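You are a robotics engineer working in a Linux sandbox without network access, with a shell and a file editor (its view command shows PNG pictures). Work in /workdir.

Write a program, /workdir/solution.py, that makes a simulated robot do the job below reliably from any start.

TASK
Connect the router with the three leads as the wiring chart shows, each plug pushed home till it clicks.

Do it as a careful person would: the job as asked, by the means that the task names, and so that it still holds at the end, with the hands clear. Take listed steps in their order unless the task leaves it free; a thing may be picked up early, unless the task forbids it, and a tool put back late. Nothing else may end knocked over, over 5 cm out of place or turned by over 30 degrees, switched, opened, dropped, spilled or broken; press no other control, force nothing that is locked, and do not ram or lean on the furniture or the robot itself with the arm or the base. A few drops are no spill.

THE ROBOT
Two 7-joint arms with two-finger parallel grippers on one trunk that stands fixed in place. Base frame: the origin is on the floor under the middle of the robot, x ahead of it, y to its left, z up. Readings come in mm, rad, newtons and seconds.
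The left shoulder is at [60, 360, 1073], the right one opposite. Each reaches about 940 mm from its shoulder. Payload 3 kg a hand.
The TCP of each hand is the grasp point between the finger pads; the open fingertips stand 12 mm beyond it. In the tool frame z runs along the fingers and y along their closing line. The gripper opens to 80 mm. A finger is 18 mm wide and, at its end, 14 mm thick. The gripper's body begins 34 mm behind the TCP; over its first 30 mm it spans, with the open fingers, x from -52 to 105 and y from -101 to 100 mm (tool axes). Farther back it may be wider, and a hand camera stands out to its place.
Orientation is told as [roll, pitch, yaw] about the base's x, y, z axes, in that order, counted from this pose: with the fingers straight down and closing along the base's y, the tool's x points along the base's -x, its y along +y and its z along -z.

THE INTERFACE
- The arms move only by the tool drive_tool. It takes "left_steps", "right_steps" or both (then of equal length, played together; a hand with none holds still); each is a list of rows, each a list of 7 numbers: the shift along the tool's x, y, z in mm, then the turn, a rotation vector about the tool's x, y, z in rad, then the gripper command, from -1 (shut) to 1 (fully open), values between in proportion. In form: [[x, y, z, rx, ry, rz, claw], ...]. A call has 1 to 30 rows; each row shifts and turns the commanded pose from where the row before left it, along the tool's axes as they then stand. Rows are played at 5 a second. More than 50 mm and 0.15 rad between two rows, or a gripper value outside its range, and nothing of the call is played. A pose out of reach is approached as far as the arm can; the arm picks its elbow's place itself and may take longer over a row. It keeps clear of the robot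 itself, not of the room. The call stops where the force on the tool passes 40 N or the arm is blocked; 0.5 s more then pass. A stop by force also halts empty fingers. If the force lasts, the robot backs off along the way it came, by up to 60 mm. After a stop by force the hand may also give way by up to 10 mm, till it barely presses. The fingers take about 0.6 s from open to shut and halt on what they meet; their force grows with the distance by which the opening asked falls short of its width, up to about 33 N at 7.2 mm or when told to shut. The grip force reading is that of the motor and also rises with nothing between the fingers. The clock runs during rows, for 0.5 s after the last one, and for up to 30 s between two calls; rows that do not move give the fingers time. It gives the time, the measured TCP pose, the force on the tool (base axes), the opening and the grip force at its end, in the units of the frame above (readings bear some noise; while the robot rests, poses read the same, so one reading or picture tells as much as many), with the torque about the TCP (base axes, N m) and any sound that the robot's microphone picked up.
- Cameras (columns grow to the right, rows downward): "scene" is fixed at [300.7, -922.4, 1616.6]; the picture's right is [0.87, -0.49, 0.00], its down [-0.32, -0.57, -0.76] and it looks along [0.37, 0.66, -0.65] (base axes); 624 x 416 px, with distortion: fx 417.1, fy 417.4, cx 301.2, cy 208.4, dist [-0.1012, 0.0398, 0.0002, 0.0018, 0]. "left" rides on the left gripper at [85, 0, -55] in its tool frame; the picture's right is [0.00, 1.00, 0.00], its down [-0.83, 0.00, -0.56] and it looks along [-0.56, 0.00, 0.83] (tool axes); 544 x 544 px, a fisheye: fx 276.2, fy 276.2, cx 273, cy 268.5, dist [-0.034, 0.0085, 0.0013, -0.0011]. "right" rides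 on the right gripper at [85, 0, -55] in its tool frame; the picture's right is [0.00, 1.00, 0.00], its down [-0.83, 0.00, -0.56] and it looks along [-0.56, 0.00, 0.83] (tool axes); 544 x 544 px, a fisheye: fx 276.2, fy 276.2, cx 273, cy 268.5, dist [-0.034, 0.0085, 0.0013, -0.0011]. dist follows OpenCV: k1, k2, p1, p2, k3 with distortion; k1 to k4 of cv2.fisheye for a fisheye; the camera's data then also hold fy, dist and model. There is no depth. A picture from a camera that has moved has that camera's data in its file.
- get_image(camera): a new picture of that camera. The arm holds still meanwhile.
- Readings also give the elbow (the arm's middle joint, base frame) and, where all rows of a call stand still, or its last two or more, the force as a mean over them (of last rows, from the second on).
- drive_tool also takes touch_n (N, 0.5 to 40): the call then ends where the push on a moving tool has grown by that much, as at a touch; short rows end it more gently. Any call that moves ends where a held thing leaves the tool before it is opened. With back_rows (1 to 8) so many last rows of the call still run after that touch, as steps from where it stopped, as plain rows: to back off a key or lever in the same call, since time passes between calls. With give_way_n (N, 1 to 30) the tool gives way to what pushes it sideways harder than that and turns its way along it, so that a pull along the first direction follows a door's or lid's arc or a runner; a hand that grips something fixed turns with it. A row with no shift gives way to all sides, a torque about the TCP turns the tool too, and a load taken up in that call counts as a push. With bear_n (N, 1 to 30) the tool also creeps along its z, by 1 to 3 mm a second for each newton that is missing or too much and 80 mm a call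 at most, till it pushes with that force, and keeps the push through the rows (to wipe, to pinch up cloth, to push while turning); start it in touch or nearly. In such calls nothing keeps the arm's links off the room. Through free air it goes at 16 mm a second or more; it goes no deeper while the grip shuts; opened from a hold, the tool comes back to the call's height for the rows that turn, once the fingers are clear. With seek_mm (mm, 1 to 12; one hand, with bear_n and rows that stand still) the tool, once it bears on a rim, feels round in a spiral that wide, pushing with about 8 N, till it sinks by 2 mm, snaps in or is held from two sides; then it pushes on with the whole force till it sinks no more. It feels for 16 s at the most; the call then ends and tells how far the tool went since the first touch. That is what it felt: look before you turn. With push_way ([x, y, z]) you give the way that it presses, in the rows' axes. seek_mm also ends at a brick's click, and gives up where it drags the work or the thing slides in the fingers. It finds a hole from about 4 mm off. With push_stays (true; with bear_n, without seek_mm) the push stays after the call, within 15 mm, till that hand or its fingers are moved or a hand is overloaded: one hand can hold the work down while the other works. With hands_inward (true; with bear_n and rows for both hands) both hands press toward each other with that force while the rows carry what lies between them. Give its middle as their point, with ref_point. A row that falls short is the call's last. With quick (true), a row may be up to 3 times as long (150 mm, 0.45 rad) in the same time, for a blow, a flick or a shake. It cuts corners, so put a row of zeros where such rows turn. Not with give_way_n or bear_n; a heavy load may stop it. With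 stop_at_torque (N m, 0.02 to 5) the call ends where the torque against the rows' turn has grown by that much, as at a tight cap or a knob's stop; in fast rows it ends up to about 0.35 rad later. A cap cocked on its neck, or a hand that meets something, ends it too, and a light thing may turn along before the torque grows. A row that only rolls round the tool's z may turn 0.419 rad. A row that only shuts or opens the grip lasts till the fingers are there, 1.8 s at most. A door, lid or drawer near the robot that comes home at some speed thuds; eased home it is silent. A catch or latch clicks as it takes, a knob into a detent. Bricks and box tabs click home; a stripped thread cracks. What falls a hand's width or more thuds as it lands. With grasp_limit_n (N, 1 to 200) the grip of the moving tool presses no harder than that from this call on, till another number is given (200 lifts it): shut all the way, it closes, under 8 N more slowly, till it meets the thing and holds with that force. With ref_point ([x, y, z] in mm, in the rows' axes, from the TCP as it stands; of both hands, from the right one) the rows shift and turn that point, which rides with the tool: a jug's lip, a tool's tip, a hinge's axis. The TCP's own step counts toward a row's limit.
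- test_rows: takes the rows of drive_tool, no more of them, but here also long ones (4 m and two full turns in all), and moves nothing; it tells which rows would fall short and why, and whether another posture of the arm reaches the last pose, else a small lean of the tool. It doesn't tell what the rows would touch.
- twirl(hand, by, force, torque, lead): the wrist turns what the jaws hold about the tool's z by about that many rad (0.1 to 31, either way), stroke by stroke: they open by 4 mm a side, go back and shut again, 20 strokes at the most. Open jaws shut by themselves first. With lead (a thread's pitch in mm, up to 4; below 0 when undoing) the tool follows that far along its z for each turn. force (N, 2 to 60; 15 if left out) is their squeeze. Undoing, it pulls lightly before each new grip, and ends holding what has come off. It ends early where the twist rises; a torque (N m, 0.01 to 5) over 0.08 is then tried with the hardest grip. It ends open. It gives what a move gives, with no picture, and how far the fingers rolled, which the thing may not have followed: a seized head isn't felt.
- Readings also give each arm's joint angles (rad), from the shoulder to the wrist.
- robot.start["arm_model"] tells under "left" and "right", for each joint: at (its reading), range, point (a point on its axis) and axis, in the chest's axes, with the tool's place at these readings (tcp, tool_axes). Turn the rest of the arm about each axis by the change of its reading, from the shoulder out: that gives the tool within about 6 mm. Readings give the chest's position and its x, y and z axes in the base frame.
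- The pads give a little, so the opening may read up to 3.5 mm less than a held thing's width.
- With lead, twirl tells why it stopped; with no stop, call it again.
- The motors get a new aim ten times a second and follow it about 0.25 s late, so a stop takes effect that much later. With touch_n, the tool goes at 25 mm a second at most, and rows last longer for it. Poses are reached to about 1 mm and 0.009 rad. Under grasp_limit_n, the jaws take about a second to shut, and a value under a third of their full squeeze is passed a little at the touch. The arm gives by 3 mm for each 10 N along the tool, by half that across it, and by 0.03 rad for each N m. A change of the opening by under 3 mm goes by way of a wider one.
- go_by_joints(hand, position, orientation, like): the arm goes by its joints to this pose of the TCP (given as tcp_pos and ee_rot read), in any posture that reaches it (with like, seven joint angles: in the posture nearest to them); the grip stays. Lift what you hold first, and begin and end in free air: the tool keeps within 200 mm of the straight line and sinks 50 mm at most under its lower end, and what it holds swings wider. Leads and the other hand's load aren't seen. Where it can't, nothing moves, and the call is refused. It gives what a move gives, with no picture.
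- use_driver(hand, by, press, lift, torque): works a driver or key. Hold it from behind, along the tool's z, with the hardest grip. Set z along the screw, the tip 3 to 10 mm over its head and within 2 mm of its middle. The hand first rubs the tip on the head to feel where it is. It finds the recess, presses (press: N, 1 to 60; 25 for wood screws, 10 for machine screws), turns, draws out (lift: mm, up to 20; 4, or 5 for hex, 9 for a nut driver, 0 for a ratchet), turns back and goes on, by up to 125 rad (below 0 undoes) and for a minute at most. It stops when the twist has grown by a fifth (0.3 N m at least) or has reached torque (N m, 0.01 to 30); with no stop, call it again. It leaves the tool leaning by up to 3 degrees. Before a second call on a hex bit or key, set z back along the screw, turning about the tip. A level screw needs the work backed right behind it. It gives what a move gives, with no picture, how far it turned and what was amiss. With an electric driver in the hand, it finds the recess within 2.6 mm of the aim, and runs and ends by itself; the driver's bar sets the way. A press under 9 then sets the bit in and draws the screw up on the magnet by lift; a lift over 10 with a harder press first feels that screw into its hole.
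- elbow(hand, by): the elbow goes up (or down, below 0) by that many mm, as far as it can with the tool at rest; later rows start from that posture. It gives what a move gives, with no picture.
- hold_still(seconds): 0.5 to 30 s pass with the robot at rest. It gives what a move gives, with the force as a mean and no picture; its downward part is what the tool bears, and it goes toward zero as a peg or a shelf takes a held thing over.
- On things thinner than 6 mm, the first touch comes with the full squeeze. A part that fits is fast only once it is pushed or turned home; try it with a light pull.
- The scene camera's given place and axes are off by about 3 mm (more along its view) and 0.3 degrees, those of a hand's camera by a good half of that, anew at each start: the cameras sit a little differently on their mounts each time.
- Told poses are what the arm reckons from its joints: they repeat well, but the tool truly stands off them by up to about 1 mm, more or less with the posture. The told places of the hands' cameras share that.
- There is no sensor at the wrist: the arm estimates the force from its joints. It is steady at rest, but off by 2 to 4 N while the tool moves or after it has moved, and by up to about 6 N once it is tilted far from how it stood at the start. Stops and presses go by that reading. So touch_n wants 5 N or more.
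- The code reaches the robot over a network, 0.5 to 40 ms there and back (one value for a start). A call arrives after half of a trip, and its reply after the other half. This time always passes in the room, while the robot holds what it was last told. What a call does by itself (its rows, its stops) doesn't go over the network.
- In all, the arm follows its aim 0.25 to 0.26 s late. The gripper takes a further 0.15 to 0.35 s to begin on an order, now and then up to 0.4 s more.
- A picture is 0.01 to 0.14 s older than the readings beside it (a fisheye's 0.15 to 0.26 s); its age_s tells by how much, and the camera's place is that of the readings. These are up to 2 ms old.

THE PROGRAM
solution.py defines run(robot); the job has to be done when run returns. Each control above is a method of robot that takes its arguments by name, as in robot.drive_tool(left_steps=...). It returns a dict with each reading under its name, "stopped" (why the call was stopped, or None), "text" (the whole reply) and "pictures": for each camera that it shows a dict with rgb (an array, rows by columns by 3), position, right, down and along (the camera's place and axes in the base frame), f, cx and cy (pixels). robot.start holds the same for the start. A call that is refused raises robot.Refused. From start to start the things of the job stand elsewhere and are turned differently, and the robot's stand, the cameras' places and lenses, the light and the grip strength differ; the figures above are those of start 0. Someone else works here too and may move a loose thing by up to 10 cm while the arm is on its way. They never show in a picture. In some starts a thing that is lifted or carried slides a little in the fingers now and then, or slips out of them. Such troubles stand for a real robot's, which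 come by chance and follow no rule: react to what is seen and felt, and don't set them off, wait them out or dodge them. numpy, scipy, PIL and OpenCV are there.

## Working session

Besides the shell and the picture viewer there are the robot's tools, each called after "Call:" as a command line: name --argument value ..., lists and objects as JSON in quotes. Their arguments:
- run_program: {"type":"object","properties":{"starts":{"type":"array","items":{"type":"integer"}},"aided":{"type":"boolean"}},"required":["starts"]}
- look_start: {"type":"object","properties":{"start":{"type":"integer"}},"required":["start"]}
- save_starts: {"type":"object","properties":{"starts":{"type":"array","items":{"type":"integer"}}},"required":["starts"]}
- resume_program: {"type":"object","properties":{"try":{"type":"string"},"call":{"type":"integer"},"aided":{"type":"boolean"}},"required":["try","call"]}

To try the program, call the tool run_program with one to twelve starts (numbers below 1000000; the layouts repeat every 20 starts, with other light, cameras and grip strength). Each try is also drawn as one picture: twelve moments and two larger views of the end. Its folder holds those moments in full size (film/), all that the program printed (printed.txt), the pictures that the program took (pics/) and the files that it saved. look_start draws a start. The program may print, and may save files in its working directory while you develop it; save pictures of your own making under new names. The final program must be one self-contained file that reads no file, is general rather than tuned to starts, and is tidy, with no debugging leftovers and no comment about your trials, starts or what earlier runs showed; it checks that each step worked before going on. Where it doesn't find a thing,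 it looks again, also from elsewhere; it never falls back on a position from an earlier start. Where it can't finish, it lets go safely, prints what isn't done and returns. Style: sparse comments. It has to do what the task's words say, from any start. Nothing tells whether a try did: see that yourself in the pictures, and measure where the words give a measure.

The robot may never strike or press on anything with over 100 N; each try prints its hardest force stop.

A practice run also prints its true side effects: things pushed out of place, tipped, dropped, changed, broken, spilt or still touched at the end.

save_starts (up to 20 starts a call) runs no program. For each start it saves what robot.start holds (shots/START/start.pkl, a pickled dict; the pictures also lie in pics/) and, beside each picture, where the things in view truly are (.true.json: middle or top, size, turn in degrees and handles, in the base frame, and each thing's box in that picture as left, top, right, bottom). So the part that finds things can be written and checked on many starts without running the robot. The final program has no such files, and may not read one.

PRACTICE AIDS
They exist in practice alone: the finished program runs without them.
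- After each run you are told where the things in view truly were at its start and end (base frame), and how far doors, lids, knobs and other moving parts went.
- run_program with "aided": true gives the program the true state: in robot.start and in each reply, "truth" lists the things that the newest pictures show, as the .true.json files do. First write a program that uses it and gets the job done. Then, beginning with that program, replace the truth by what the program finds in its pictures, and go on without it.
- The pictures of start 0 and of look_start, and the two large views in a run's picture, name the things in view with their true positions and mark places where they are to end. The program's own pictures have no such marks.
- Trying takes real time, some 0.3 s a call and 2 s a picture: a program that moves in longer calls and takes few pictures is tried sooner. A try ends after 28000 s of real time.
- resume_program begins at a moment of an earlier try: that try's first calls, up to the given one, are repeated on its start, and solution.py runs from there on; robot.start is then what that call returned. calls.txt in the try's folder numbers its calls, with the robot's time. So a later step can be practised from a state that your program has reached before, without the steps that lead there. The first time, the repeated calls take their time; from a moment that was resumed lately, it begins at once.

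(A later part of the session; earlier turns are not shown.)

```bash
cd /workdir && sh build.sh final && cp solution.py v/final_d.py && rm -rf v/src_d && cp -r src v/src_d && python3 -m pyflakes solution.py 2>&1 | head; cat src/a_geo.py src/b_sock.py src/c_lead.py src/e_plan.py
```

```text
1059 solution.py
python3.13: No module named pyflakes
"""Plugs the three leads into the router and its devices, one hand to each end of a lead."""
from dataclasses import dataclass, replace

import cv2
import numpy as np
from scipy import ndimage
from scipy.optimize import least_squares
from scipy.sparse import coo_matrix
from scipy.sparse.csgraph import dijkstra
from scipy.spatial.transform import Rotation

HANDS = ("left", "right")
SIDE = {"left": 1, "right": -1}
OTHER = {"left": "right", "right": "left"}
X, Y, Z = np.eye(3)
DOWN = np.diag([-1.0, 1.0, -1.0])

# Board frame, in mm: origin in the mouth of LAN 1, x away from the robot, y along the sockets, z up.
SOCKETS = {"modem LAN": 132.0, "WAN": 48.0, "LAN 1": 0.0, "LAN 2": -48.0, "POWER": -96.0,
           "media LAN": -180.0, "OUT": -272.0}
ROUND = ("POWER", "OUT")
CHART = {"blue": ("modem LAN", "WAN"), "yellow": ("LAN 1", "media LAN"), "black": ("POWER", "OUT")}
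TABLE = -46.0


def spin(vector):
    return Rotation.from_rotvec(vector).as_matrix()


def turn(axis, degrees):
    return spin(axis * np.radians(degrees))


def unit(vector):
    return vector / np.linalg.norm(vector, axis=-1, keepdims=True)


def grid(xs, ys, z):
    return np.stack(np.broadcast_arrays(xs[:, None], ys[None, :], float(z)), -1)


def blur(image, sigma):
    return cv2.GaussianBlur(image, (0, 0), sigma)


@dataclass
class Frame:
    """A place and three axes (columns)."""
    origin: np.ndarray
    axes: np.ndarray

    def __matmul__(self, other):
        if isinstance(other, Frame):
            return Frame(self @ other.origin, self.axes @ other.axes)
        return np.asarray(other, float) @ self.axes.T + self.origin

    def inverse(self):
        return Frame(-self.origin @ self.axes, self.axes.T)

    def shifted(self, by):
        return Frame(self.origin + by, self.axes)


def nudge(values):
    return Frame(np.array(values[:3], float), spin(values[3:6]))


def upright(x, y, z, yaw):
    return Frame(np.array([x, y, z], float), spin(Z * yaw))


class View:
    """A hand camera's picture; `camera` is its pose in the frame that the caller works in."""

    def __init__(self, hand, picture, tool, opening):
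        self.hand, self.rgb = hand, np.asarray(picture["rgb"], np.float32)
        axes = np.array([picture["right"], picture["down"], picture["along"]], float).T
        self.told = Frame(np.array(picture["position"], float), Rotation.from_matrix(axes).as_matrix())
        self.camera = self.told
        self.focal = np.array([picture["f"], picture["fy"]])
        self.centre = np.array([picture["cx"], picture["cy"]])
        self.lens = np.r_[picture["dist"][::-1], 1.0]
        rows, columns = np.indices(self.rgb.shape[:2])
        angle = np.hypot(columns - self.centre[0], rows - self.centre[1]) / self.focal[0]
        self.free = np.uint8((angle < 1.03) & (rows < self.project(tool @ [30, 0, -30])[1]))
        for side in (1, -1):
            finger = [[x, side * (opening / 2 + y), z] for x in (-11, 11) for y, z in
                      ((0.5, 14), (17, 14), (34, -15), (34, -34), (0.5, -34))]
            cv2.fillConvexPoly(self.free, cv2.convexHull(self.project(tool @ finger).astype(np.int32)), 0)
        self.free = np.pad(self.free[2:-2, 2:-2], 2)

    def project(self, points, camera=None):
        local = (camera or self.camera).inverse() @ points
        radius = np.hypot(local[..., :1], local[..., 1:2]) + 1e-9
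        angle = np.arctan2(radius, local[..., 2:])
        return self.centre + self.focal * local[..., :2] * angle * np.polyval(self.lens, angle ** 2) / radius

    def sample(self, points, image=None):
        pixels = self.project(points).astype(np.float32)
        values = cv2.remap(self.rgb if image is None else image, pixels[..., 0], pixels[..., 1], cv2.INTER_LINEAR)
        return values, cv2.remap(self.free, pixels[..., 0], pixels[..., 1], cv2.INTER_NEAREST) > 0

    def grain(self, points):
        """About how many mm of a level surface a pixel covers."""
        offset = self.camera.origin - points
        return (offset ** 2).sum(-1) / np.maximum(np.abs(offset[..., 2]), 1) / self.focal[0]


def hole_shape(x, y, name):
    return np.hypot(x, y) < 3.5 if name in ROUND else (np.abs(x) < 4.75) & (np.abs(y) < 6.75)


def spot_router(views):
    """Rough board frame from the router's four light socket plates, and how well they match."""
    fine = grid(np.arange(-17.75, 22, 0.5), np.arange(-119.75, 72, 0.5), 0)
    pattern = np.zeros(fine.shape[:2], np.float32)
    for name in ("WAN", "LAN 1", "LAN 2", "POWER"):
        x, y = fine[..., 0], fine[..., 1] - SOCKETS[name]
        pattern[(np.abs(x) < 13.5) & (np.abs(y) < 16.5) & ~hole_shape(x, y, name)] = 1
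    pattern = blur(cv2.resize(pattern, None, fx=0.25, fy=0.25, interpolation=cv2.INTER_AREA), 0.8)
    xs, ys = np.arange(500, 1100, 2.0), np.arange(-600, 600, 2.0)

    def match(height, yaw):
        frame, total = upright(0, 0, height, np.radians(yaw)), 0
        for view in views:
            grey = view.sample(frame @ grid(xs, ys, 0))[0].mean(-1)
            grey[::2, ::2] += 8
            score = cv2.matchTemplate(grey, pattern, cv2.TM_CCOEFF_NORMED)
            total = total + cv2.dilate(np.clip(score, 0, 1) ** 3, np.ones((3, 3)))
        i, j = np.unravel_index(np.argmax(total), total.shape)
        return total[i, j] / len(views), height, yaw, frame @ upright(xs[i] + 17, ys[j] + 119, 0, 0)

    def best(trials):
        return max((match(*trial) for trial in trials), key=lambda found: found[0])

    _, height, yaw, _ = best((h, a) for h in range(740, 961, 20) for a in (-8, 0, 8))
    score, _, _, frame = best((height + h, yaw + a) for h in (-12, -6, 0, 6, 12) for a in (-3, 0, 3))
    return frame, score ** (1 / 3)


def find_hole(view, socket, name, reach, coarsest=2.0):
    """Pixel of the dark hole near the socket's frame, or None."""
    if view.grain(socket.origin) > coarsest:
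        return None
    step, half_x, half_y = 0.5, 9, 11
    xs, ys = (np.arange(-half - reach, half + reach + 0.1, step) for half in (half_x, half_y))
    patch, shown = view.sample(socket @ grid(xs, ys, 0))
    if not shown[len(xs) // 2 - 16:len(xs) // 2 + 17, len(ys) // 2].all():
        return None
    plate = grid(np.arange(-half_x, half_x + 0.1, step), np.arange(-half_y, half_y + 0.1, step), 0)
    pattern = blur(np.float32(~hole_shape(plate[..., 0], plate[..., 1], name)), 2.5)
    score = cv2.matchTemplate(np.log(patch.mean(-1) + 20), pattern, cv2.TM_CCOEFF_NORMED)
    i, j = np.unravel_index(np.argmax(score), score.shape)
    if score[i, j] < 0.85 or not (0 < i < len(score) - 1 and 0 < j < score.shape[1] - 1):
        return None
    peak = [k + 0.5 * (a - c) / (a - 2 * b + c) for k, (a, b, c) in
            ((i, score[i - 1:i + 2, j]), (j, score[i, j - 1:j + 2]))]
    return view.project(socket @ [peak[0] * step - reach, peak[1] * step - reach, 0])


def fit_board(views, rough):
    """Board frame, socket places and both cameras' mounting errors, fitted together to the holes."""
    names = list(SOCKETS)
    nominal = np.array([[0, SOCKETS[name], 0] for name in names], float)
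    spread = np.r_[[50, 50, 50, 0.5], [2.0, 2.0, 2.0, 0.004, 0.004, 0.004] * 2, [0.4] * 2 * len(names)]

    def unpack(values):
        mounts = {hand: nudge(values[4 + 6 * k:10 + 6 * k]) for k, hand in enumerate(HANDS)}
        return rough @ upright(*values[:4]), mounts, nominal + np.pad(values[16:].reshape(-1, 2), ((0, 0), (0, 1)))

    def errors(values):
        board, mounts, holes = unpack(values)
        misses = [(view.project(board @ holes[seen], view.told @ mounts[view.hand]) - pixels).ravel() / 0.4
                  for view, seen, pixels in sightings]
        return np.concatenate(misses + [values / spread])

    values = np.zeros(len(spread))
    for reach in (14, 5):
        board, mounts, holes = unpack(values)
        sightings = []
        for view in views:
            view.camera = view.told @ mounts[view.hand]
            found = {k: find_hole(view, board @ upright(*holes[k], 0), name, reach) for k, name in enumerate(names)}
            seen = [k for k, pixel in found.items() if pixel is not None]
            if seen:
                sightings.append((view, seen, np.array([found[k] for k in seen])))
        counts = np.bincount([k for _, seen, _ in sightings for k in seen], minlength=len(names))
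        if not counts.all() or counts.mean() < 2:
            return None
        fit = least_squares(errors, values, x_scale=spread, loss="soft_l1", f_scale=2.0)
        values = fit.x
    if np.median(np.abs(fit.fun[:-len(spread)])) > 2:
        return None
    board, mounts, holes = unpack(values)
    return board, mounts, dict(zip(names, holes))


def box(x0, x1, half_y, half_z, bevel=0.0):
    return np.array([[x - np.sign(x) * bevel * i, y * (half_y - bevel * j), z * (half_z - bevel * k)]
                     for x in (x0, x1) for y in (-1, 1) for z in (-1, 1) for i, j, k in 1 - np.eye(3)])


def cone(x0, radius0, x1, radius1):
    ring = np.array([[np.cos(a), np.sin(a)] for a in np.arange(8) * np.pi / 4])
    return np.r_[np.c_[[x0] * 8, ring * radius0], np.c_[[x1] * 8, ring * radius1]]


# Plug frame: origin in the middle of the body, x towards the nose, z up while it lies.
WIDTH = {"blue": 15.0, "yellow": 15.0, "black": 13.0}
NOSE = {"blue": 13.0, "yellow": 13.0, "black": 10.0}
HALF_BODY, THICKNESS = 14.0, 13.0
LYING = TABLE + THICKNESS / 2
RELIEF = cone(-HALF_BODY, 4.4, -24, 3.0)
MAP_X, MAP_Y = np.arange(-240, -36, 1.0), np.arange(-540, 230, 1.0)
TOP_X, TOP_Y = (-216, -38), (-540, 208)


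def ramp(values, low, high):
    return np.clip((values - low) / (high - low), 0, 1)


def disc(size):
    return cv2.getStructuringElement(cv2.MORPH_ELLIPSE, (size, size))


def add_colours(view, wood):
    """Gives the view a 0..1 map for each lead's colour, judged against the wood; returns the wood's colour."""
    top, shown = view.sample(grid(np.arange(-205, -50, 3.0), np.arange(-420, 195, 3.0), TABLE))
    if shown.mean() > 0.15 and view.camera.origin[2] > 40:
        wood = np.median(top[shown], 0)
    ratio = (view.rgb + 8) / (wood + 8)
    tone = np.log(ratio)
    cold = tone[..., 2] - tone[..., 0]
    green = tone[..., 1] - (tone[..., 0] + tone[..., 2]) / 2
    plain = np.float32((np.abs(cold) < 0.15) & (np.abs(green) < 0.07) & (view.free > 0))
    light = 1.0
    for sigma, trust in ((45, 0.01), (16, 0.25)):
        light = (blur(plain * ratio[..., 1], sigma) + trust * light) / (blur(plain, sigma) + trust)
    ratio /= light[..., None]
    blue = ramp(cold, 0.55, 1.0)
    black = ramp(1.7 * ratio[..., 0] - 0.7 * ratio[..., 2], 0.72, 0.36) * ramp(ratio[..., 1], 0.85, 0.65)
    black *= (0.65 + 0.35 * ramp(cold, 0, 0.2)) * (1 - cv2.dilate(ramp(cold, 0.7, 1.0), np.ones((3, 3))))
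    view.colours = {"blue": blue, "yellow": ramp(green - cold / 2, 0.2, 0.7), "black": black}
    return wood


def outside(pixels, corners):
    """Signed distance of the pixels from the outline round the corners."""
    hull = corners[cv2.convexHull(corners.astype(np.float32), returnPoints=False)[:, 0]]
    edges = np.roll(hull, -1, 0) - hull
    normals = unit(edges[:, ::-1] * [1, -1] + 1e-12)
    return (pixels @ normals.T - (hull * normals).sum(1)).max(1)


def fit_plug(views, colour, guess, free=(0, 1, 5)):
    """Fits the plug's outline to the views in the chosen degrees of freedom; returns its pose and the misfit."""
    body = box(-HALF_BODY, HALF_BODY, WIDTH[colour] / 2 - 0.2, 6.3, bevel=1.2)
    nose = cone(HALF_BODY, 2.8, 24, 2.8) if colour == "black" else box(HALF_BODY, 27, 6.2, 4.2)
    weight = np.array([1, 1, 1, 0.05, 0.05, 0.05])[list(free)]

    def moved(values):
        full = np.zeros(6)
        full[list(free)] = values * weight
        return guess @ nudge(full)

    def errors(values):
        pose, misses = moved(values), [values * 0.05]
        for view, pixels, seen in patches:
            gap = np.minimum(*(outside(pixels, view.project(pose @ part)) for part in (body, RELIEF)))
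            if (pose.inverse() @ view.camera.origin)[0] > HALF_BODY:
                gap = np.maximum(gap, -outside(pixels, view.project(pose @ nose)))
            misses.append(0.5 - 0.5 * np.tanh(gap / softness) - seen)
        return np.concatenate(misses)

    for margin, softness in ((6, 3.0), (3.5, 1.2)):
        patches = []
        for view in views:
            area = np.zeros_like(view.free)
            zone = view.project(guess @ box(-22, HALF_BODY + margin, 7 + margin, 6.5))
            cv2.fillConvexPoly(area, cv2.convexHull(np.clip(zone, -999, 999).astype(np.int32)), 1)
            rows, columns = np.nonzero(area & view.free)
            if len(rows) > max(0.4 * area.sum(), 60):
                patches.append((view, np.c_[columns, rows].astype(float), view.colours[colour][rows, columns]))
        if not patches:
            return guess, 1.0
        fit = least_squares(errors, np.zeros(len(free)), diff_step=None, max_nfev=15, ftol=1e-3)
        guess = moved(fit.x)
    return guess, np.mean(np.abs(fit.fun) > 0.5) if np.abs(fit.x).max() < 5 else 1.0


def plug_candidates(seen):
    """Plug-like spots of a colour map, best first."""
    offsets = grid(np.arange(-34, 35.0), np.arange(-34, 35.0), 0)
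    angles = np.radians(np.arange(0, 360, 10))
    scores = []
    for angle in angles:
        x, y, _ = np.moveaxis(offsets @ spin(Z * angle), -1, 0)
        y = np.abs(y)
        parts = (((np.abs(x) < 12) & (y < 5.5), 1.0), ((-30 < x) & (x < -18) & (y < 2), 0.25),
                 ((-30 < x) & (x < 20) & (11 < y) & (y < 15), -0.7), ((19 < x) & (x < 30) & (y < 7), -0.4),
                 ((-28 < x) & (x < -20) & (6 < y) & (y < 10), -0.3))
        scores.append(cv2.filter2D(seen, -1, np.float32(sum(w * part / part.sum() for part, w in parts))))
    best, which = np.max(scores, 0), np.argmax(scores, 0)
    peaks = np.argwhere((best == cv2.dilate(best, np.ones((31, 31)))) & (best > 0.65))
    peaks = sorted(peaks, key=lambda peak: -best[tuple(peak)])[:5]
    return [upright(MAP_X[i], MAP_Y[j], LYING, angles[which[i, j]]) for i, j in peaks]


def cells(points):
    return tuple(np.clip(np.rint(points[..., k] - axis[0]), 0, len(axis) - 1).astype(int)
                 for k, axis in enumerate((MAP_X, MAP_Y)))


def trace(seen, first, second):
    """The cheapest way through a colour map from one plug to the other."""
    cost = 1 + 12 * (1 - blur(seen, 1.0)) ** 2
    index = np.arange(cost.size).reshape(cost.shape)
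    links = ((index[1:], index[:-1], 1), (index[:, 1:], index[:, :-1], 1),
             (index[1:, 1:], index[:-1, :-1], 1.41), (index[1:, :-1], index[:-1, 1:], 1.41))
    a, b = (np.concatenate([link[k].ravel() for link in links]) for k in (0, 1))
    lengths = np.concatenate([np.full(link[0].size, link[2]) for link in links])
    graph = coo_matrix((lengths * (cost.flat[a] + cost.flat[b]), (a, b)), (cost.size, cost.size))
    start, way = index[cells(second.origin)], [index[cells(first.origin)]]
    before = dijkstra(graph.tocsr(), directed=False, indices=start, return_predecessors=True)[1]
    while way[-1] != start:
        way.append(before[way[-1]])
    i, j = np.unravel_index(way, cost.shape)
    return np.c_[MAP_X[i], MAP_Y[j], np.full(len(i), TABLE)]


@dataclass
class Lead:
    colour: str
    plugs: dict
    path: np.ndarray
    whole: bool
    covered: bool
    heights: np.ndarray


def colour_maps(views):
    points = grid(MAP_X, MAP_Y, TABLE + 5)
    maps, total = {colour: 0 for colour in CHART}, 1e-12
    for view in views:
        weight = view.sample(points)[1] / view.grain(points) ** 6
        total = total + weight
        for colour in CHART:
            maps[colour] = maps[colour] + weight * view.sample(points, view.colours[colour])[0]
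    maps = {colour: np.float32(seen / total) for colour, seen in maps.items()}
    maps["black"] *= (points[..., 0] > TOP_X[0] - 4) & (points[..., 1] < TOP_Y[1])
    return maps


def nearest_view(views, pose):
    return [min(views, key=lambda view: view.grain(pose.origin))]


def obstacles(foreign, ends):
    """Height map of what is in the way, guessed from its breadth."""
    foreign = np.uint8(foreign)
    foreign[MAP_X < TOP_X[0] + 2] = 0
    for end in ends:
        foreign[cells(end @ grid(np.arange(-14, 31, 0.5), np.arange(-8, 8.1, 0.5), 0))] = 0
    return np.max([height * cv2.dilate(cv2.erode(foreign, disc(size)), disc(size + 4))
                   for size, height in ((3, 6.0), (9, 13.5), (21, 18.0))], 0)


def find_lead(views, maps, colour):
    """What lies on the table of that lead; it is whole if both plugs lie there, pointing outwards."""
    fits = [fit_plug(nearest_view(views, guess), colour, guess) for guess in plug_candidates(maps[colour])]
    ends = sorted([pose for pose, misfit in fits if misfit < 0.13][:2], key=lambda pose: -pose.origin[1])
    hands = HANDS[1:] if len(ends) == 1 and ends[0].origin[1] < -60 else HANDS
    plugs = dict(zip(hands, ends))
    other = np.max([maps[name] for name in CHART if name != colour], 0)
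    if len(ends) == 2 and all(SIDE[hand] * plug.axes[1, 0] > 0.5 for hand, plug in plugs.items()):
        path = trace(maps[colour], *ends)
        own = maps[colour][cells(path)]
        off_path = np.ones(other.shape, bool)
        off_path[cells(path)] = False
        gap = ndimage.distance_transform_edt(off_path)
        if np.mean(own > 0.3) > 0.7:
            covered = np.sum((other[cells(path)] > 0.4) & (own < 0.4)) > 1
            foreign = (other > 0.5) & (gap > 4) | (maps[colour] > 0.5) & (gap > 13)
            return Lead(colour, plugs, path, True, covered, obstacles(foreign, ends))
    return Lead(colour, plugs, np.zeros((0, 3)), False, False, obstacles(other > 0.5, ends))


def slanted(degrees):
    """Tool axes over a plug that points along x: fingers leaning towards the nose, camera over the nose."""
    return turn(Y, -degrees) @ np.diag([1.0, -1.0, -1.0])


def heading(pose):
    return np.arctan2(pose.axes[1, 0], pose.axes[0, 0])


def facing(x, y, z, yaw=0, pitch=0):
    return Frame(np.array([x, y, z], float), turn(Z, yaw) @ turn(Y, -pitch) @ DOWN)


def backed(tool, by):
    return tool @ upright(0, 0, -by, 0)


def raised(tool, by=0):
    """A nearly upright pose over a tool at the table; it leaves room for the other hand."""
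    return upright(*tool.origin, heading(tool)) @ Frame(np.array([-10.0, 0, 25 + by]), slanted(5))


def squared(hand, x, y):
    return upright(x, y, LYING, SIDE[hand] * np.pi / 2)


def footprint(plug, back=-24):
    return plug @ grid(np.arange(back, 28, 3.0), np.array([-7.0, 0, 7.0]), 0)


# Tool poses in the plug's frame. OFFER and HALF each cover half of the body, so one hand can pass it to the other.
ABOUT = upright(0, 0, 0, np.pi)
GRASP = Frame(np.array([-4.0, 0, 10.0]), slanted(42))
PINCH = Frame(np.array([0, 0, 12.4]), slanted(0))
HALF = Frame(np.array([-8.0, 0, 12.0]), slanted(42))
OFFER = ABOUT @ HALF
# The shut hand as a rake, in the frame of the fingertips' near edge.
RAKE = Frame(turn(Y, -20) @ DOWN @ [-9, 0, -11.8], turn(Y, -20) @ DOWN)
PALM = np.array([[x, y, z] for x in (-32, 32) for y in np.linspace(-104, 104, 27) for z in (-35, -60, -95)])
FINGER = np.array([[x, y, z] for x in np.linspace(-9, 9, 10) for y in np.linspace(0, 14, 8) for z in (11.8, 5, -3)])
PLAY, FRONT, LENGTH = 10.0, -200.0, 380.0
FAR_END = {"left": np.array([-164.0, 160, LYING]), "right": np.array([-164.0, -350, LYING])}


class Planner:
    """Works out where a hand has room at a lying lead, and how to make room."""

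    def __init__(self, lead, holds, filled):
        self.lead, self.holds = lead, holds
        self.arches = [(SOCKETS[second] - 40, SOCKETS[first] + 40) for first, second in CHART.values()
                       if first in filled or second in filled]

    def room(self, tool, opening):
        """The least height of fingers and palm over what lies or stands under them."""
        finger = FINGER + Y * opening / 2
        points = tool @ np.r_[PALM, finger, finger * [1, -1, 1]]
        x, y, z = points.T
        row = (y > -322) & (y < 182)
        under = [self.lead.heights[cells(points)], 11 * (row & (x > -39.5)), 49 * (row & (x > -34))]
        under += [250 * ((x > -11) & (y > low) & (y < high)) for low, high in self.arches]
        return (z - TABLE - np.max(under, 0)).min()

    def fits(self, tool):
        return self.room(tool, WIDTH[self.lead.colour] + PLAY) >= 0

    def cramped(self):
        return [hand for hand, plug in self.lead.plugs.items() if not self.fits(plug @ self.holds[hand])]

    def pinch(self, hand):
        """The hold from straight above that lets the wrist square the plug up, if there is room for it."""
        plug = self.lead.plugs[hand]
        hold = ABOUT @ PINCH if -90 < np.degrees(SIDE[hand] * heading(plug)) < 55 else PINCH
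        return hold if self.fits(plug @ hold) else None

    def rake_spot(self, edge, highest):
        lift = max(0, 0.5 - self.room(edge @ RAKE, 0))
        return edge.shifted(Z * lift) if edge.origin[2] + lift <= TABLE + highest else None

    def stroke(self, hand, all_the_way=False):
        """Where the fingertips go down behind the plug or its cable, and how far they then draw it."""
        lead, plug = self.lead, self.lead.plugs[hand]
        yaw = heading(plug) % np.pi - np.pi / 2
        shifts = []
        for shift in np.arange(6, plug.origin[0] - FRONT + 1, 3.0):
            if shift > 8 and lead.heights[cells(footprint(plug, -30) - X * shift)].any():
                break
            if self.fits(squared(hand, plug.origin[0] - shift, plug.origin[1]) @ self.holds[hand]):
                shifts.append(shift)
        if not shifts or abs(yaw) > 0.9:
            return None
        way = shifts[-1 if all_the_way else len(shifts) * 3 // 5] / 1.07
        for back in (14, 7, 0):
            behind = upright(*(plug @ (-X * back))[:2], TABLE + 3, yaw) @ upright(WIDTH[lead.colour] / 2 + 3, 0, 0, 0)
            if edge := self.rake_spot(behind, 8.5):
                return edge, way
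        path = lead.path[::SIDE[hand]]
        for k in range(45, len(path) // 2, 3):
            if edge := self.rake_spot(upright(path[k - 16:k + 16, 0].max() + 6, path[k, 1], TABLE + 2, 0), 2.5):
                return edge, min(way + 4, 35.0)
        return None

    def free(self, hand, place):
        return not self.lead.heights[cells(footprint(place))].any() and all(
            self.fits(place.shifted(X * dx) @ upright(0, 0, 0, yaw) @ self.holds[hand])
            for dx, yaw in ((0, 0), (-4, 0), (4, 0), (0, 0.25), (0, -0.25)))

    def places(self, hand, near, cost=lambda place: 0):
        """Places with room for the grasp, the nearest first."""
        places = [squared(hand, x, y) for x in np.arange(FRONT, -144, 4)
                  for y in near[1] + np.arange(-80, 81, 8) if -385 < y < TOP_Y[1] - 25]
        places.sort(key=lambda place: np.linalg.norm(place.origin[:2] - near[:2]) + cost(place))
        return (place for place in places if self.free(hand, place))

    def place_nearby(self, hand):
        """A better place for this plug that leaves the other one where it is."""
        plug, other = self.lead.plugs[hand].origin, self.lead.plugs[OTHER[hand]].origin
        span = np.clip(np.linalg.norm(plug - other), LENGTH - 30, LENGTH - 2)
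        return next(self.places(hand, plug, lambda place: 2 * abs(np.linalg.norm(place.origin - other) - span)), None)

    def place_back(self, hand):
        """A place for this plug near its old one, but well inside the table's edge and no farther out."""
        plug = self.lead.plugs[hand]
        near = np.array([FAR_END[hand][0], plug.origin[1] - SIDE[hand] * 3])
        places = self.places(hand, near, lambda place: 2 * abs(place.origin[0] - near[0]))
        return next((place for place in places if SIDE[hand] * (place.origin[1] - near[1]) < 1), plug)

    def place_at_end(self, hand, inward=0):
        """A place for this plug at its end of the table, if possible with room for the one that trails behind."""
        near = FAR_END[hand] - SIDE[hand] * inward * Y
        for place in self.places(hand, near):
            if self.free(OTHER[hand], place @ upright(-LENGTH, 0, 0, np.pi)):
                return place
        return next(self.places(hand, near), squared(hand, *near[:2]))
```

Call:
run_program --starts '[150,151,152,153,154,155,156,157,158,159]'

```text
start 150: the program ran to its end; ended at 220 s after 168 calls; force stops 0; side effects: none; picture: runs/048_start150/film.png
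truly, at the start (base frame, mm): blue lead middle [716.0, 19.0, 803.0]; blue plug middle [721.0, 211.0, 806.0], turned -1.0 degrees; blue plug middle [711.0, -174.0, 806.0], turned 179.0 degrees; yellow lead middle [678.0, -15.0, 803.0]; yellow plug middle [674.0, 178.0, 806.0], turned 1.0 degrees; yellow plug middle [680.0, -207.0, 806.0], turned -179.0 degrees; black lead middle [601.0, -107.0, 803.0]; black plug middle [595.0, 83.0, 806.0], turned 2.0 degrees; black plug middle [606.0, -298.0, 806.0], turned -178.0 degrees
truly, at the end (base frame, mm): blue lead middle [785.0, 169.0, 962.0]; blue plug middle [783.0, 220.0, 859.0], turned 89.0 degrees; blue plug middle [783.0, 136.0, 859.0], turned 91.0 degrees; yellow lead middle [785.0, -10.0, 954.0]; yellow plug middle [783.0, 88.0, 859.0], turned 89.0 degrees; yellow plug middle [783.0, -93.0, 858.0], turned 90.0 degrees; black lead middle [787.0, -104.0, 955.0]; black plug middle [783.0, -8.0, 860.0], turned 90.0 degrees; black plug middle [783.0, -185.0, 860.0], turned 90.0 degrees; remote control middle [720.0, -350.0, 809.0], turned 160.0 degrees; folded blue t-shirt middle [652.0, 559.0, 771.0], turned -89.0 degrees; folded blue t-shirt middle [655.0, 563.0, 750.0], turned -91.0 degrees
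truly, parts that move: top sideboard drawer slides from 0 (shut) to 308 (open) mm: 0 at the start, 0 to 0 on the way, 0 at the end; left sideboard door turns from 0 (shut) to 108 (open) degrees: 0 at the start, 0 to 0 on the way, 0 at the end; middle sideboard drawer slides from 0 (shut) to 308 (open) mm: 0 at the start, 0 to 0 on the way, 0 at the end; yellow spray button slides from 0 (shut) to 5 (open) mm: -0 at the start, -0 to -0 on the way, -0 at the end

start 151: the program ran to its end; ended at 329 s after 246 calls; force stops 0; side effects: none; picture: runs/048_start151/film.png
truly, at the start (base frame, mm): blue lead middle [660.0, 62.0, 803.0]; blue plug middle [594.0, 242.0, 806.0], turned 19.0 degrees; blue plug middle [698.0, -123.0, 806.0], turned -179.0 degrees; yellow lead middle [645.0, 69.0, 805.0]; yellow plug middle [674.0, 258.0, 806.0], turned -13.0 degrees; yellow plug middle [647.0, -123.0, 806.0], turned -171.0 degrees; black lead middle [608.0, -27.0, 803.0]; black plug middle [601.0, 164.0, 806.0], turned 2.0 degrees; black plug middle [614.0, -217.0, 806.0], turned -178.0 degrees; remote control middle [720.0, -350.0, 809.0], turned 160.0 degrees
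truly, at the end (base frame, mm): blue lead middle [789.0, 163.0, 961.0]; blue plug middle [783.0, 219.0, 859.0], turned 90.0 degrees; blue plug middle [783.0, 136.0, 858.0], turned 90.0 degrees; yellow lead middle [784.0, -10.0, 954.0]; yellow plug middle [783.0, 88.0, 859.0], turned 90.0 degrees; yellow plug middle [783.0, -93.0, 859.0], turned 91.0 degrees; black lead middle [786.0, -104.0, 955.0]; black plug middle [783.0, -8.0, 860.0], turned 89.0 degrees; black plug middle [783.0, -185.0, 860.0], turned 91.0 degrees; remote control middle [720.0, -350.0, 809.0], turned 160.0 degrees; folded blue t-shirt middle [652.0, 559.0, 771.0], turned -89.0 degrees; folded blue t-shirt middle [655.0, 563.0, 750.0], turned -91.0 degrees
truly, parts that move: top sideboard drawer slides from 0 (shut) to 308 (open) mm: 0 at the start, 0 to 0 on the way, 0 at the end; left sideboard door turns from 0 (shut) to 108 (open) degrees: 0 at the start, 0 to 0 on the way, 0 at the end
Trying again: the plug slipped out of the right hand
Trying again: the plug slipped out of the right hand

start 152: the program ran to its end; ended at 236 s after 181 calls; force stops 0; side effects: none; picture: runs/048_start152/film.png
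truly, at the start (base frame, mm): blue lead middle [717.0, 11.0, 803.0]; blue plug middle [717.0, 204.0, 806.0], turned 0.0 degrees; blue plug middle [718.0, -181.0, 806.0], turned -180.0 degrees; yellow lead middle [656.0, -15.0, 803.0]; yellow plug middle [671.0, 177.0, 806.0], turned -5.0 degrees; yellow plug middle [640.0, -207.0, 806.0], turned 175.0 degrees; black lead middle [611.0, -115.0, 803.0]; black plug middle [594.0, 75.0, 806.0], turned 5.0 degrees; black plug middle [627.0, -305.0, 806.0], turned -175.0 degrees; remote control middle [720.0, -400.0, 809.0], turned 160.0 degrees; wiring chart middle [884.0, -555.0, 933.0], turned -90.0 degrees
truly, at the end (base frame, mm): blue lead middle [785.0, 120.0, 962.0]; blue plug middle [783.0, 169.0, 859.0], turned 89.0 degrees; blue plug middle [783.0, 86.0, 859.0], turned 91.0 degrees; yellow lead middle [786.0, -60.0, 954.0]; yellow plug middle [783.0, 38.0, 858.0], turned 91.0 degrees; yellow plug middle [783.0, -143.0, 859.0], turned 89.0 degrees; black lead middle [788.0, -155.0, 955.0]; black plug middle [783.0, -58.0, 860.0], turned 90.0 degrees; black plug middle [783.0, -235.0, 860.0], turned 90.0 degrees; remote control middle [720.0, -400.0, 809.0], turned 160.0 degrees; folded blue t-shirt middle [652.0, 508.0, 771.0], turned -89.0 degrees
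truly, parts that move: top sideboard drawer slides from 0 (shut) to 308 (open) mm: 0 at the start, 0 to 0 on the way, 0 at the end; left sideboard door turns from 0 (shut) to 108 (open) degrees: 0 at the start, 0 to 0 on the way, 0 at the end

start 153: the program ran to its end; ended at 238 s after 181 calls; force stops 0; side effects: none; picture: runs/048_start153/film.png
truly, at the start (base frame, mm): blue lead middle [717.0, 37.0, 803.0]; blue plug middle [715.0, 230.0, 806.0], turned 0.0 degrees; blue plug middle [718.0, -155.0, 806.0], turned -180.0 degrees; yellow lead middle [635.0, 29.0, 803.0]; yellow plug middle [620.0, 221.0, 806.0], turned 4.0 degrees; yellow plug middle [650.0, -163.0, 806.0], turned -176.0 degrees; black lead middle [596.0, -42.0, 803.0]; black plug middle [593.0, 149.0, 806.0], turned 1.0 degrees; black plug middle [600.0, -232.0, 806.0], turned -179.0 degrees; remote control middle [720.0, -350.0, 809.0], turned 160.0 degrees
truly, at the end (base frame, mm): blue lead middle [785.0, 170.0, 962.0]; blue plug middle [783.0, 220.0, 859.0], turned 90.0 degrees; blue plug middle [783.0, 136.0, 859.0], turned 90.0 degrees; yellow lead middle [785.0, -10.0, 954.0]; yellow plug middle [783.0, 88.0, 858.0], turned 90.0 degrees; yellow plug middle [783.0, -93.0, 859.0], turned 91.0 degrees; black lead middle [787.0, -104.0, 955.0]; black plug middle [783.0, -8.0, 860.0], turned 90.0 degrees; black plug middle [783.0, -185.0, 860.0], turned 89.0 degrees; remote control middle [720.0, -350.0, 809.0], turned 160.0 degrees; folded blue t-shirt middle [652.0, 559.0, 771.0], turned -89.0 degrees
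truly, parts that move: top sideboard drawer slides from 0 (shut) to 308 (open) mm: 0 at the start, 0 to 0 on the way, 0 at the end; left sideboard door turns from 0 (shut) to 108 (open) degrees: 0 at the start, 0 to 0 on the way, 0 at the end

start 154: the program ran to its end; ended at 221 s after 168 calls; force stops 0; side effects: none; picture: runs/048_start154/film.png
truly, at the start (base frame, mm): blue lead middle [715.0, 59.0, 803.0]; blue plug middle [714.0, 252.0, 806.0], turned 0.0 degrees; blue plug middle [716.0, -133.0, 806.0], turned -180.0 degrees; yellow lead middle [654.0, 34.0, 803.0]; yellow plug middle [653.0, 226.0, 806.0], turned 0.0 degrees; yellow plug middle [653.0, -159.0, 806.0], turned -180.0 degrees; black lead middle [604.0, 6.0, 803.0]; black plug middle [611.0, 197.0, 806.0], turned -2.0 degrees; black plug middle [597.0, -184.0, 806.0], turned 178.0 degrees; remote control middle [720.0, -350.0, 809.0], turned 160.0 degrees
truly, at the end (base frame, mm): blue lead middle [785.0, 169.0, 962.0]; blue plug middle [783.0, 219.0, 859.0], turned 91.0 degrees; blue plug middle [783.0, 136.0, 859.0], turned 90.0 degrees; yellow lead middle [784.0, -10.0, 954.0]; yellow plug middle [783.0, 88.0, 859.0], turned 90.0 degrees; yellow plug middle [783.0, -93.0, 859.0], turned 90.0 degrees; black lead middle [786.0, -104.0, 955.0]; black plug middle [783.0, -8.0, 860.0], turned 90.0 degrees; black plug middle [783.0, -185.0, 860.0], turned 91.0 degrees; remote control middle [720.0, -350.0, 809.0], turned 160.0 degrees; folded blue t-shirt middle [652.0, 558.0, 771.0], turned -89.0 degrees; folded blue t-shirt middle [655.0, 562.0, 750.0], turned -91.0 degrees
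truly, parts that move: top sideboard drawer slides from 0 (shut) to 308 (open) mm: 0 at the start, 0 to 0 on the way, 0 at the end; left sideboard door turns from 0 (shut) to 108 (open) degrees: 0 at the start, 0 to 0 on the way, 0 at the end; yellow spray button slides from 0 (shut) to 5 (open) mm: -0 at the start, -0 to -0 on the way, -0 at the end

start 155: the program ran to its end; ended at 309 s after 230 calls; force stops 0; side effects: none; picture: runs/048_start155/film.png
truly, at the start (base frame, mm): blue lead middle [711.0, 109.0, 803.0]; blue plug middle [704.0, 301.0, 806.0], turned 2.0 degrees; blue plug middle [719.0, -84.0, 806.0], turned -178.0 degrees; yellow lead middle [634.0, 91.0, 803.0]; yellow plug middle [618.0, 283.0, 806.0], turned 5.0 degrees; yellow plug middle [650.0, -101.0, 806.0], turned -175.0 degrees; black lead middle [617.0, -24.0, 803.0]; black plug middle [607.0, 167.0, 806.0], turned 3.0 degrees; black plug middle [626.0, -214.0, 806.0], turned -177.0 degrees; remote control middle [720.0, -300.0, 809.0], turned 160.0 degrees
truly, at the end (base frame, mm): blue lead middle [784.0, 217.0, 962.0]; blue plug middle [783.0, 269.0, 858.0], turned 89.0 degrees; blue plug middle [783.0, 186.0, 859.0], turned 90.0 degrees; yellow lead middle [785.0, 40.0, 954.0]; yellow plug middle [783.0, 138.0, 859.0], turned 89.0 degrees; yellow plug middle [783.0, -43.0, 858.0], turned 90.0 degrees; black lead middle [788.0, -55.0, 955.0]; black plug middle [783.0, 42.0, 860.0], turned 89.0 degrees; black plug middle [783.0, -135.0, 860.0], turned 90.0 degrees; remote control middle [720.0, -300.0, 809.0], turned 160.0 degrees; folded blue t-shirt middle [652.0, 608.0, 771.0], turned -89.0 degrees
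truly, parts that move: top sideboard drawer slides from 0 (shut) to 308 (open) mm: 0 at the start, 0 to 0 on the way, 0 at the end; left sideboard door turns from 0 (shut) to 108 (open) degrees: 0 at the start, 0 to 0 on the way, 0 at the end
Trying again: the plug slipped out of the right hand

start 156: the program ran to its end; ended at 217 s after 170 calls; force stops 0; side effects: none; picture: runs/048_start156/film.png
truly, at the start (base frame, mm): blue lead middle [700.0, 64.0, 803.0]; blue plug middle [684.0, 256.0, 806.0], turned 5.0 degrees; blue plug middle [716.0, -128.0, 806.0], turned -175.0 degrees; yellow lead middle [643.0, 39.0, 803.0]; yellow plug middle [640.0, 232.0, 806.0], turned 1.0 degrees; yellow plug middle [645.0, -153.0, 806.0], turned -179.0 degrees; black lead middle [601.0, -91.0, 803.0]; black plug middle [609.0, 100.0, 806.0], turned -3.0 degrees; black plug middle [592.0, -281.0, 806.0], turned 177.0 degrees; remote control middle [720.0, -350.0, 809.0], turned 160.0 degrees; wiring chart middle [879.0, -525.0, 933.0], turned -89.0 degrees
truly, at the end (base frame, mm): blue lead middle [786.0, 169.0, 962.0]; blue plug middle [783.0, 219.0, 858.0], turned 90.0 degrees; blue plug middle [783.0, 136.0, 858.0], turned 90.0 degrees; yellow lead middle [787.0, -10.0, 954.0]; yellow plug middle [783.0, 88.0, 858.0], turned 90.0 degrees; yellow plug middle [783.0, -93.0, 859.0], turned 90.0 degrees; black lead middle [789.0, -104.0, 955.0]; black plug middle [783.0, -8.0, 860.0], turned 90.0 degrees; black plug middle [783.0, -185.0, 860.0], turned 90.0 degrees; remote control middle [720.0, -350.0, 809.0], turned 160.0 degrees; folded blue t-shirt middle [652.0, 559.0, 771.0], turned -89.0 degrees; folded blue t-shirt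 middle [655.0, 563.0, 750.0], turned -91.0 degrees
truly, parts that move: top sideboard drawer slides from 0 (shut) to 308 (open) mm: 0 at the start, 0 to 0 on the way, 0 at the end; yellow spray button slides from 0 (shut) to 5 (open) mm: -0 at the start, -0 to -0 on the way, -0 at the end; left sideboard door turns from 0 (shut) to 108 (open) degrees: 0 at the start, 0 to 0 on the way, 0 at the end

start 157: the program ran to its end; ended at 237 s after 172 calls; force stops 0; side effects: none; picture: runs/048_start157/film.png
truly, at the start (base frame, mm): blue lead middle [703.0, 163.0, 803.0]; blue plug middle [721.0, 355.0, 806.0], turned -6.0 degrees; blue plug middle [684.0, -29.0, 806.0], turned 174.0 degrees; yellow lead middle [608.0, 146.0, 803.0]; yellow plug middle [596.0, 337.0, 806.0], turned 7.0 degrees; yellow plug middle [578.0, -40.0, 806.0], turned 160.0 degrees; black lead middle [646.0, 79.0, 803.0]; black plug middle [642.0, 269.0, 806.0], turned 1.0 degrees; black plug middle [648.0, -112.0, 806.0], turned 179.0 degrees; remote control middle [720.0, -250.0, 809.0], turned 160.0 degrees
truly, at the end (base frame, mm): blue lead middle [776.0, 270.0, 961.0]; blue plug middle [783.0, 319.0, 858.0], turned 89.0 degrees; blue plug middle [783.0, 236.0, 859.0], turned -91.0 degrees; yellow lead middle [787.0, 90.0, 954.0]; yellow plug middle [783.0, 188.0, 859.0], turned 90.0 degrees; yellow plug middle [783.0, 7.0, 858.0], turned 91.0 degrees; black lead middle [785.0, -4.0, 955.0]; black plug middle [783.0, 92.0, 860.0], turned 90.0 degrees; black plug middle [783.0, -85.0, 860.0], turned 91.0 degrees; remote control middle [720.0, -250.0, 809.0], turned 160.0 degrees; folded blue t-shirt middle [652.0, 658.0, 771.0], turned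 -89.0 degrees
truly, parts that move: top sideboard drawer slides from 0 (shut) to 308 (open) mm: 0 at the start, 0 to 0 on the way, 0 at the end; left sideboard door turns from 0 (shut) to 108 (open) degrees: 0 at the start, 0 to 0 on the way, 0 at the end

start 158: the program ran to its end; ended at 217 s after 168 calls; force stops 0; side effects: none; picture: runs/048_start158/film.png
truly, at the start (base frame, mm): blue lead middle [706.0, 67.0, 803.0]; blue plug middle [708.0, 260.0, 806.0], turned -1.0 degrees; blue plug middle [704.0, -125.0, 806.0], turned 179.0 degrees; yellow lead middle [665.0, 67.0, 803.0]; yellow plug middle [669.0, 259.0, 806.0], turned -1.0 degrees; yellow plug middle [661.0, -126.0, 806.0], turned 179.0 degrees; black lead middle [600.0, -52.0, 803.0]; black plug middle [602.0, 138.0, 806.0], turned -1.0 degrees; black plug middle [598.0, -243.0, 806.0], turned 179.0 degrees; remote control middle [720.0, -300.0, 809.0], turned 160.0 degrees; folded blue t-shirt middle [652.0, 608.0, 771.0], turned -89.0 degrees
truly, at the end (base frame, mm): blue lead middle [786.0, 219.0, 962.0]; blue plug middle [782.0, 269.0, 859.0], turned 90.0 degrees; blue plug middle [783.0, 186.0, 858.0], turned 90.0 degrees; yellow lead middle [785.0, 40.0, 954.0]; yellow plug middle [783.0, 138.0, 859.0], turned 89.0 degrees; yellow plug middle [783.0, -43.0, 859.0], turned 91.0 degrees; black lead middle [787.0, -54.0, 955.0]; black plug middle [783.0, 42.0, 860.0], turned 89.0 degrees; black plug middle [783.0, -135.0, 860.0], turned 90.0 degrees; remote control middle [720.0, -300.0, 809.0], turned 160.0 degrees; folded blue t-shirt middle [652.0, 608.0, 771.0], turned -89.0 degrees; folded blue t-shirt middle [655.0, 612.0, 750.0], turned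 -91.0 degrees
truly, parts that move: top sideboard drawer slides from 0 (shut) to 308 (open) mm: 0 at the start, 0 to 0 on the way, 0 at the end; left sideboard door turns from 0 (shut) to 108 (open) degrees: 0 at the start, 0 to 0 on the way, 0 at the end; yellow spray button slides from 0 (shut) to 5 (open) mm: -0 at the start, -0 to -0 on the way, -0 at the end

start 159: the program ran to its end; ended at 223 s after 179 calls; force stops 0; side effects: none; picture: runs/048_start159/film.png
truly, at the start (base frame, mm): blue lead middle [713.0, 32.0, 803.0]; blue plug middle [710.0, 224.0, 806.0], turned 1.0 degrees; blue plug middle [716.0, -161.0, 806.0], turned -179.0 degrees; yellow lead middle [652.0, 30.0, 803.0]; yellow plug middle [654.0, 223.0, 806.0], turned -1.0 degrees; yellow plug middle [650.0, -162.0, 806.0], turned 179.0 degrees; black lead middle [618.0, 16.0, 803.0]; black plug middle [623.0, 206.0, 806.0], turned -2.0 degrees; black plug middle [613.0, -175.0, 806.0], turned 178.0 degrees; remote control middle [720.0, -350.0, 809.0], turned 160.0 degrees; wiring chart middle [884.0, -505.0, 933.0], turned -90.0 degrees; folded blue t-shirt middle [652.0, 559.0, 771.0], turned -89.0 degrees; folded blue t-shirt middle [655.0, 563.0, 750.0], turned -91.0 degrees; blue pot lid middle [680.0, -650.0, 831.0], turned 90.0 degrees
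truly, at the end (base frame, mm): blue lead middle [785.0, 169.0, 962.0]; blue plug middle [783.0, 219.0, 859.0], turned 89.0 degrees; blue plug middle [783.0, 136.0, 859.0], turned 89.0 degrees; yellow lead middle [785.0, -10.0, 954.0]; yellow plug middle [783.0, 88.0, 858.0], turned 90.0 degrees; yellow plug middle [783.0, -93.0, 858.0], turned 90.0 degrees; black lead middle [787.0, -104.0, 955.0]; black plug middle [783.0, -8.0, 860.0], turned 89.0 degrees; black plug middle [783.0, -185.0, 860.0], turned 92.0 degrees; remote control middle [720.0, -350.0, 809.0], turned 160.0 degrees; folded blue t-shirt middle [652.0, 559.0, 771.0], turned -89.0 degrees; folded blue t-shirt middle [655.0, 563.0, 750.0], turned -91.0 degrees
truly, parts that move: top sideboard drawer slides from 0 (shut) to 308 (open) mm: 0 at the start, 0 to 0 on the way, 0 at the end; yellow spray button slides from 0 (shut) to 5 (open) mm: -0 at the start, -0 to -0 on the way, -0 at the end; left sideboard door turns from 0 (shut) to 108 (open) degrees: 0 at the start, 0 to 0 on the way, 0 at the end
```

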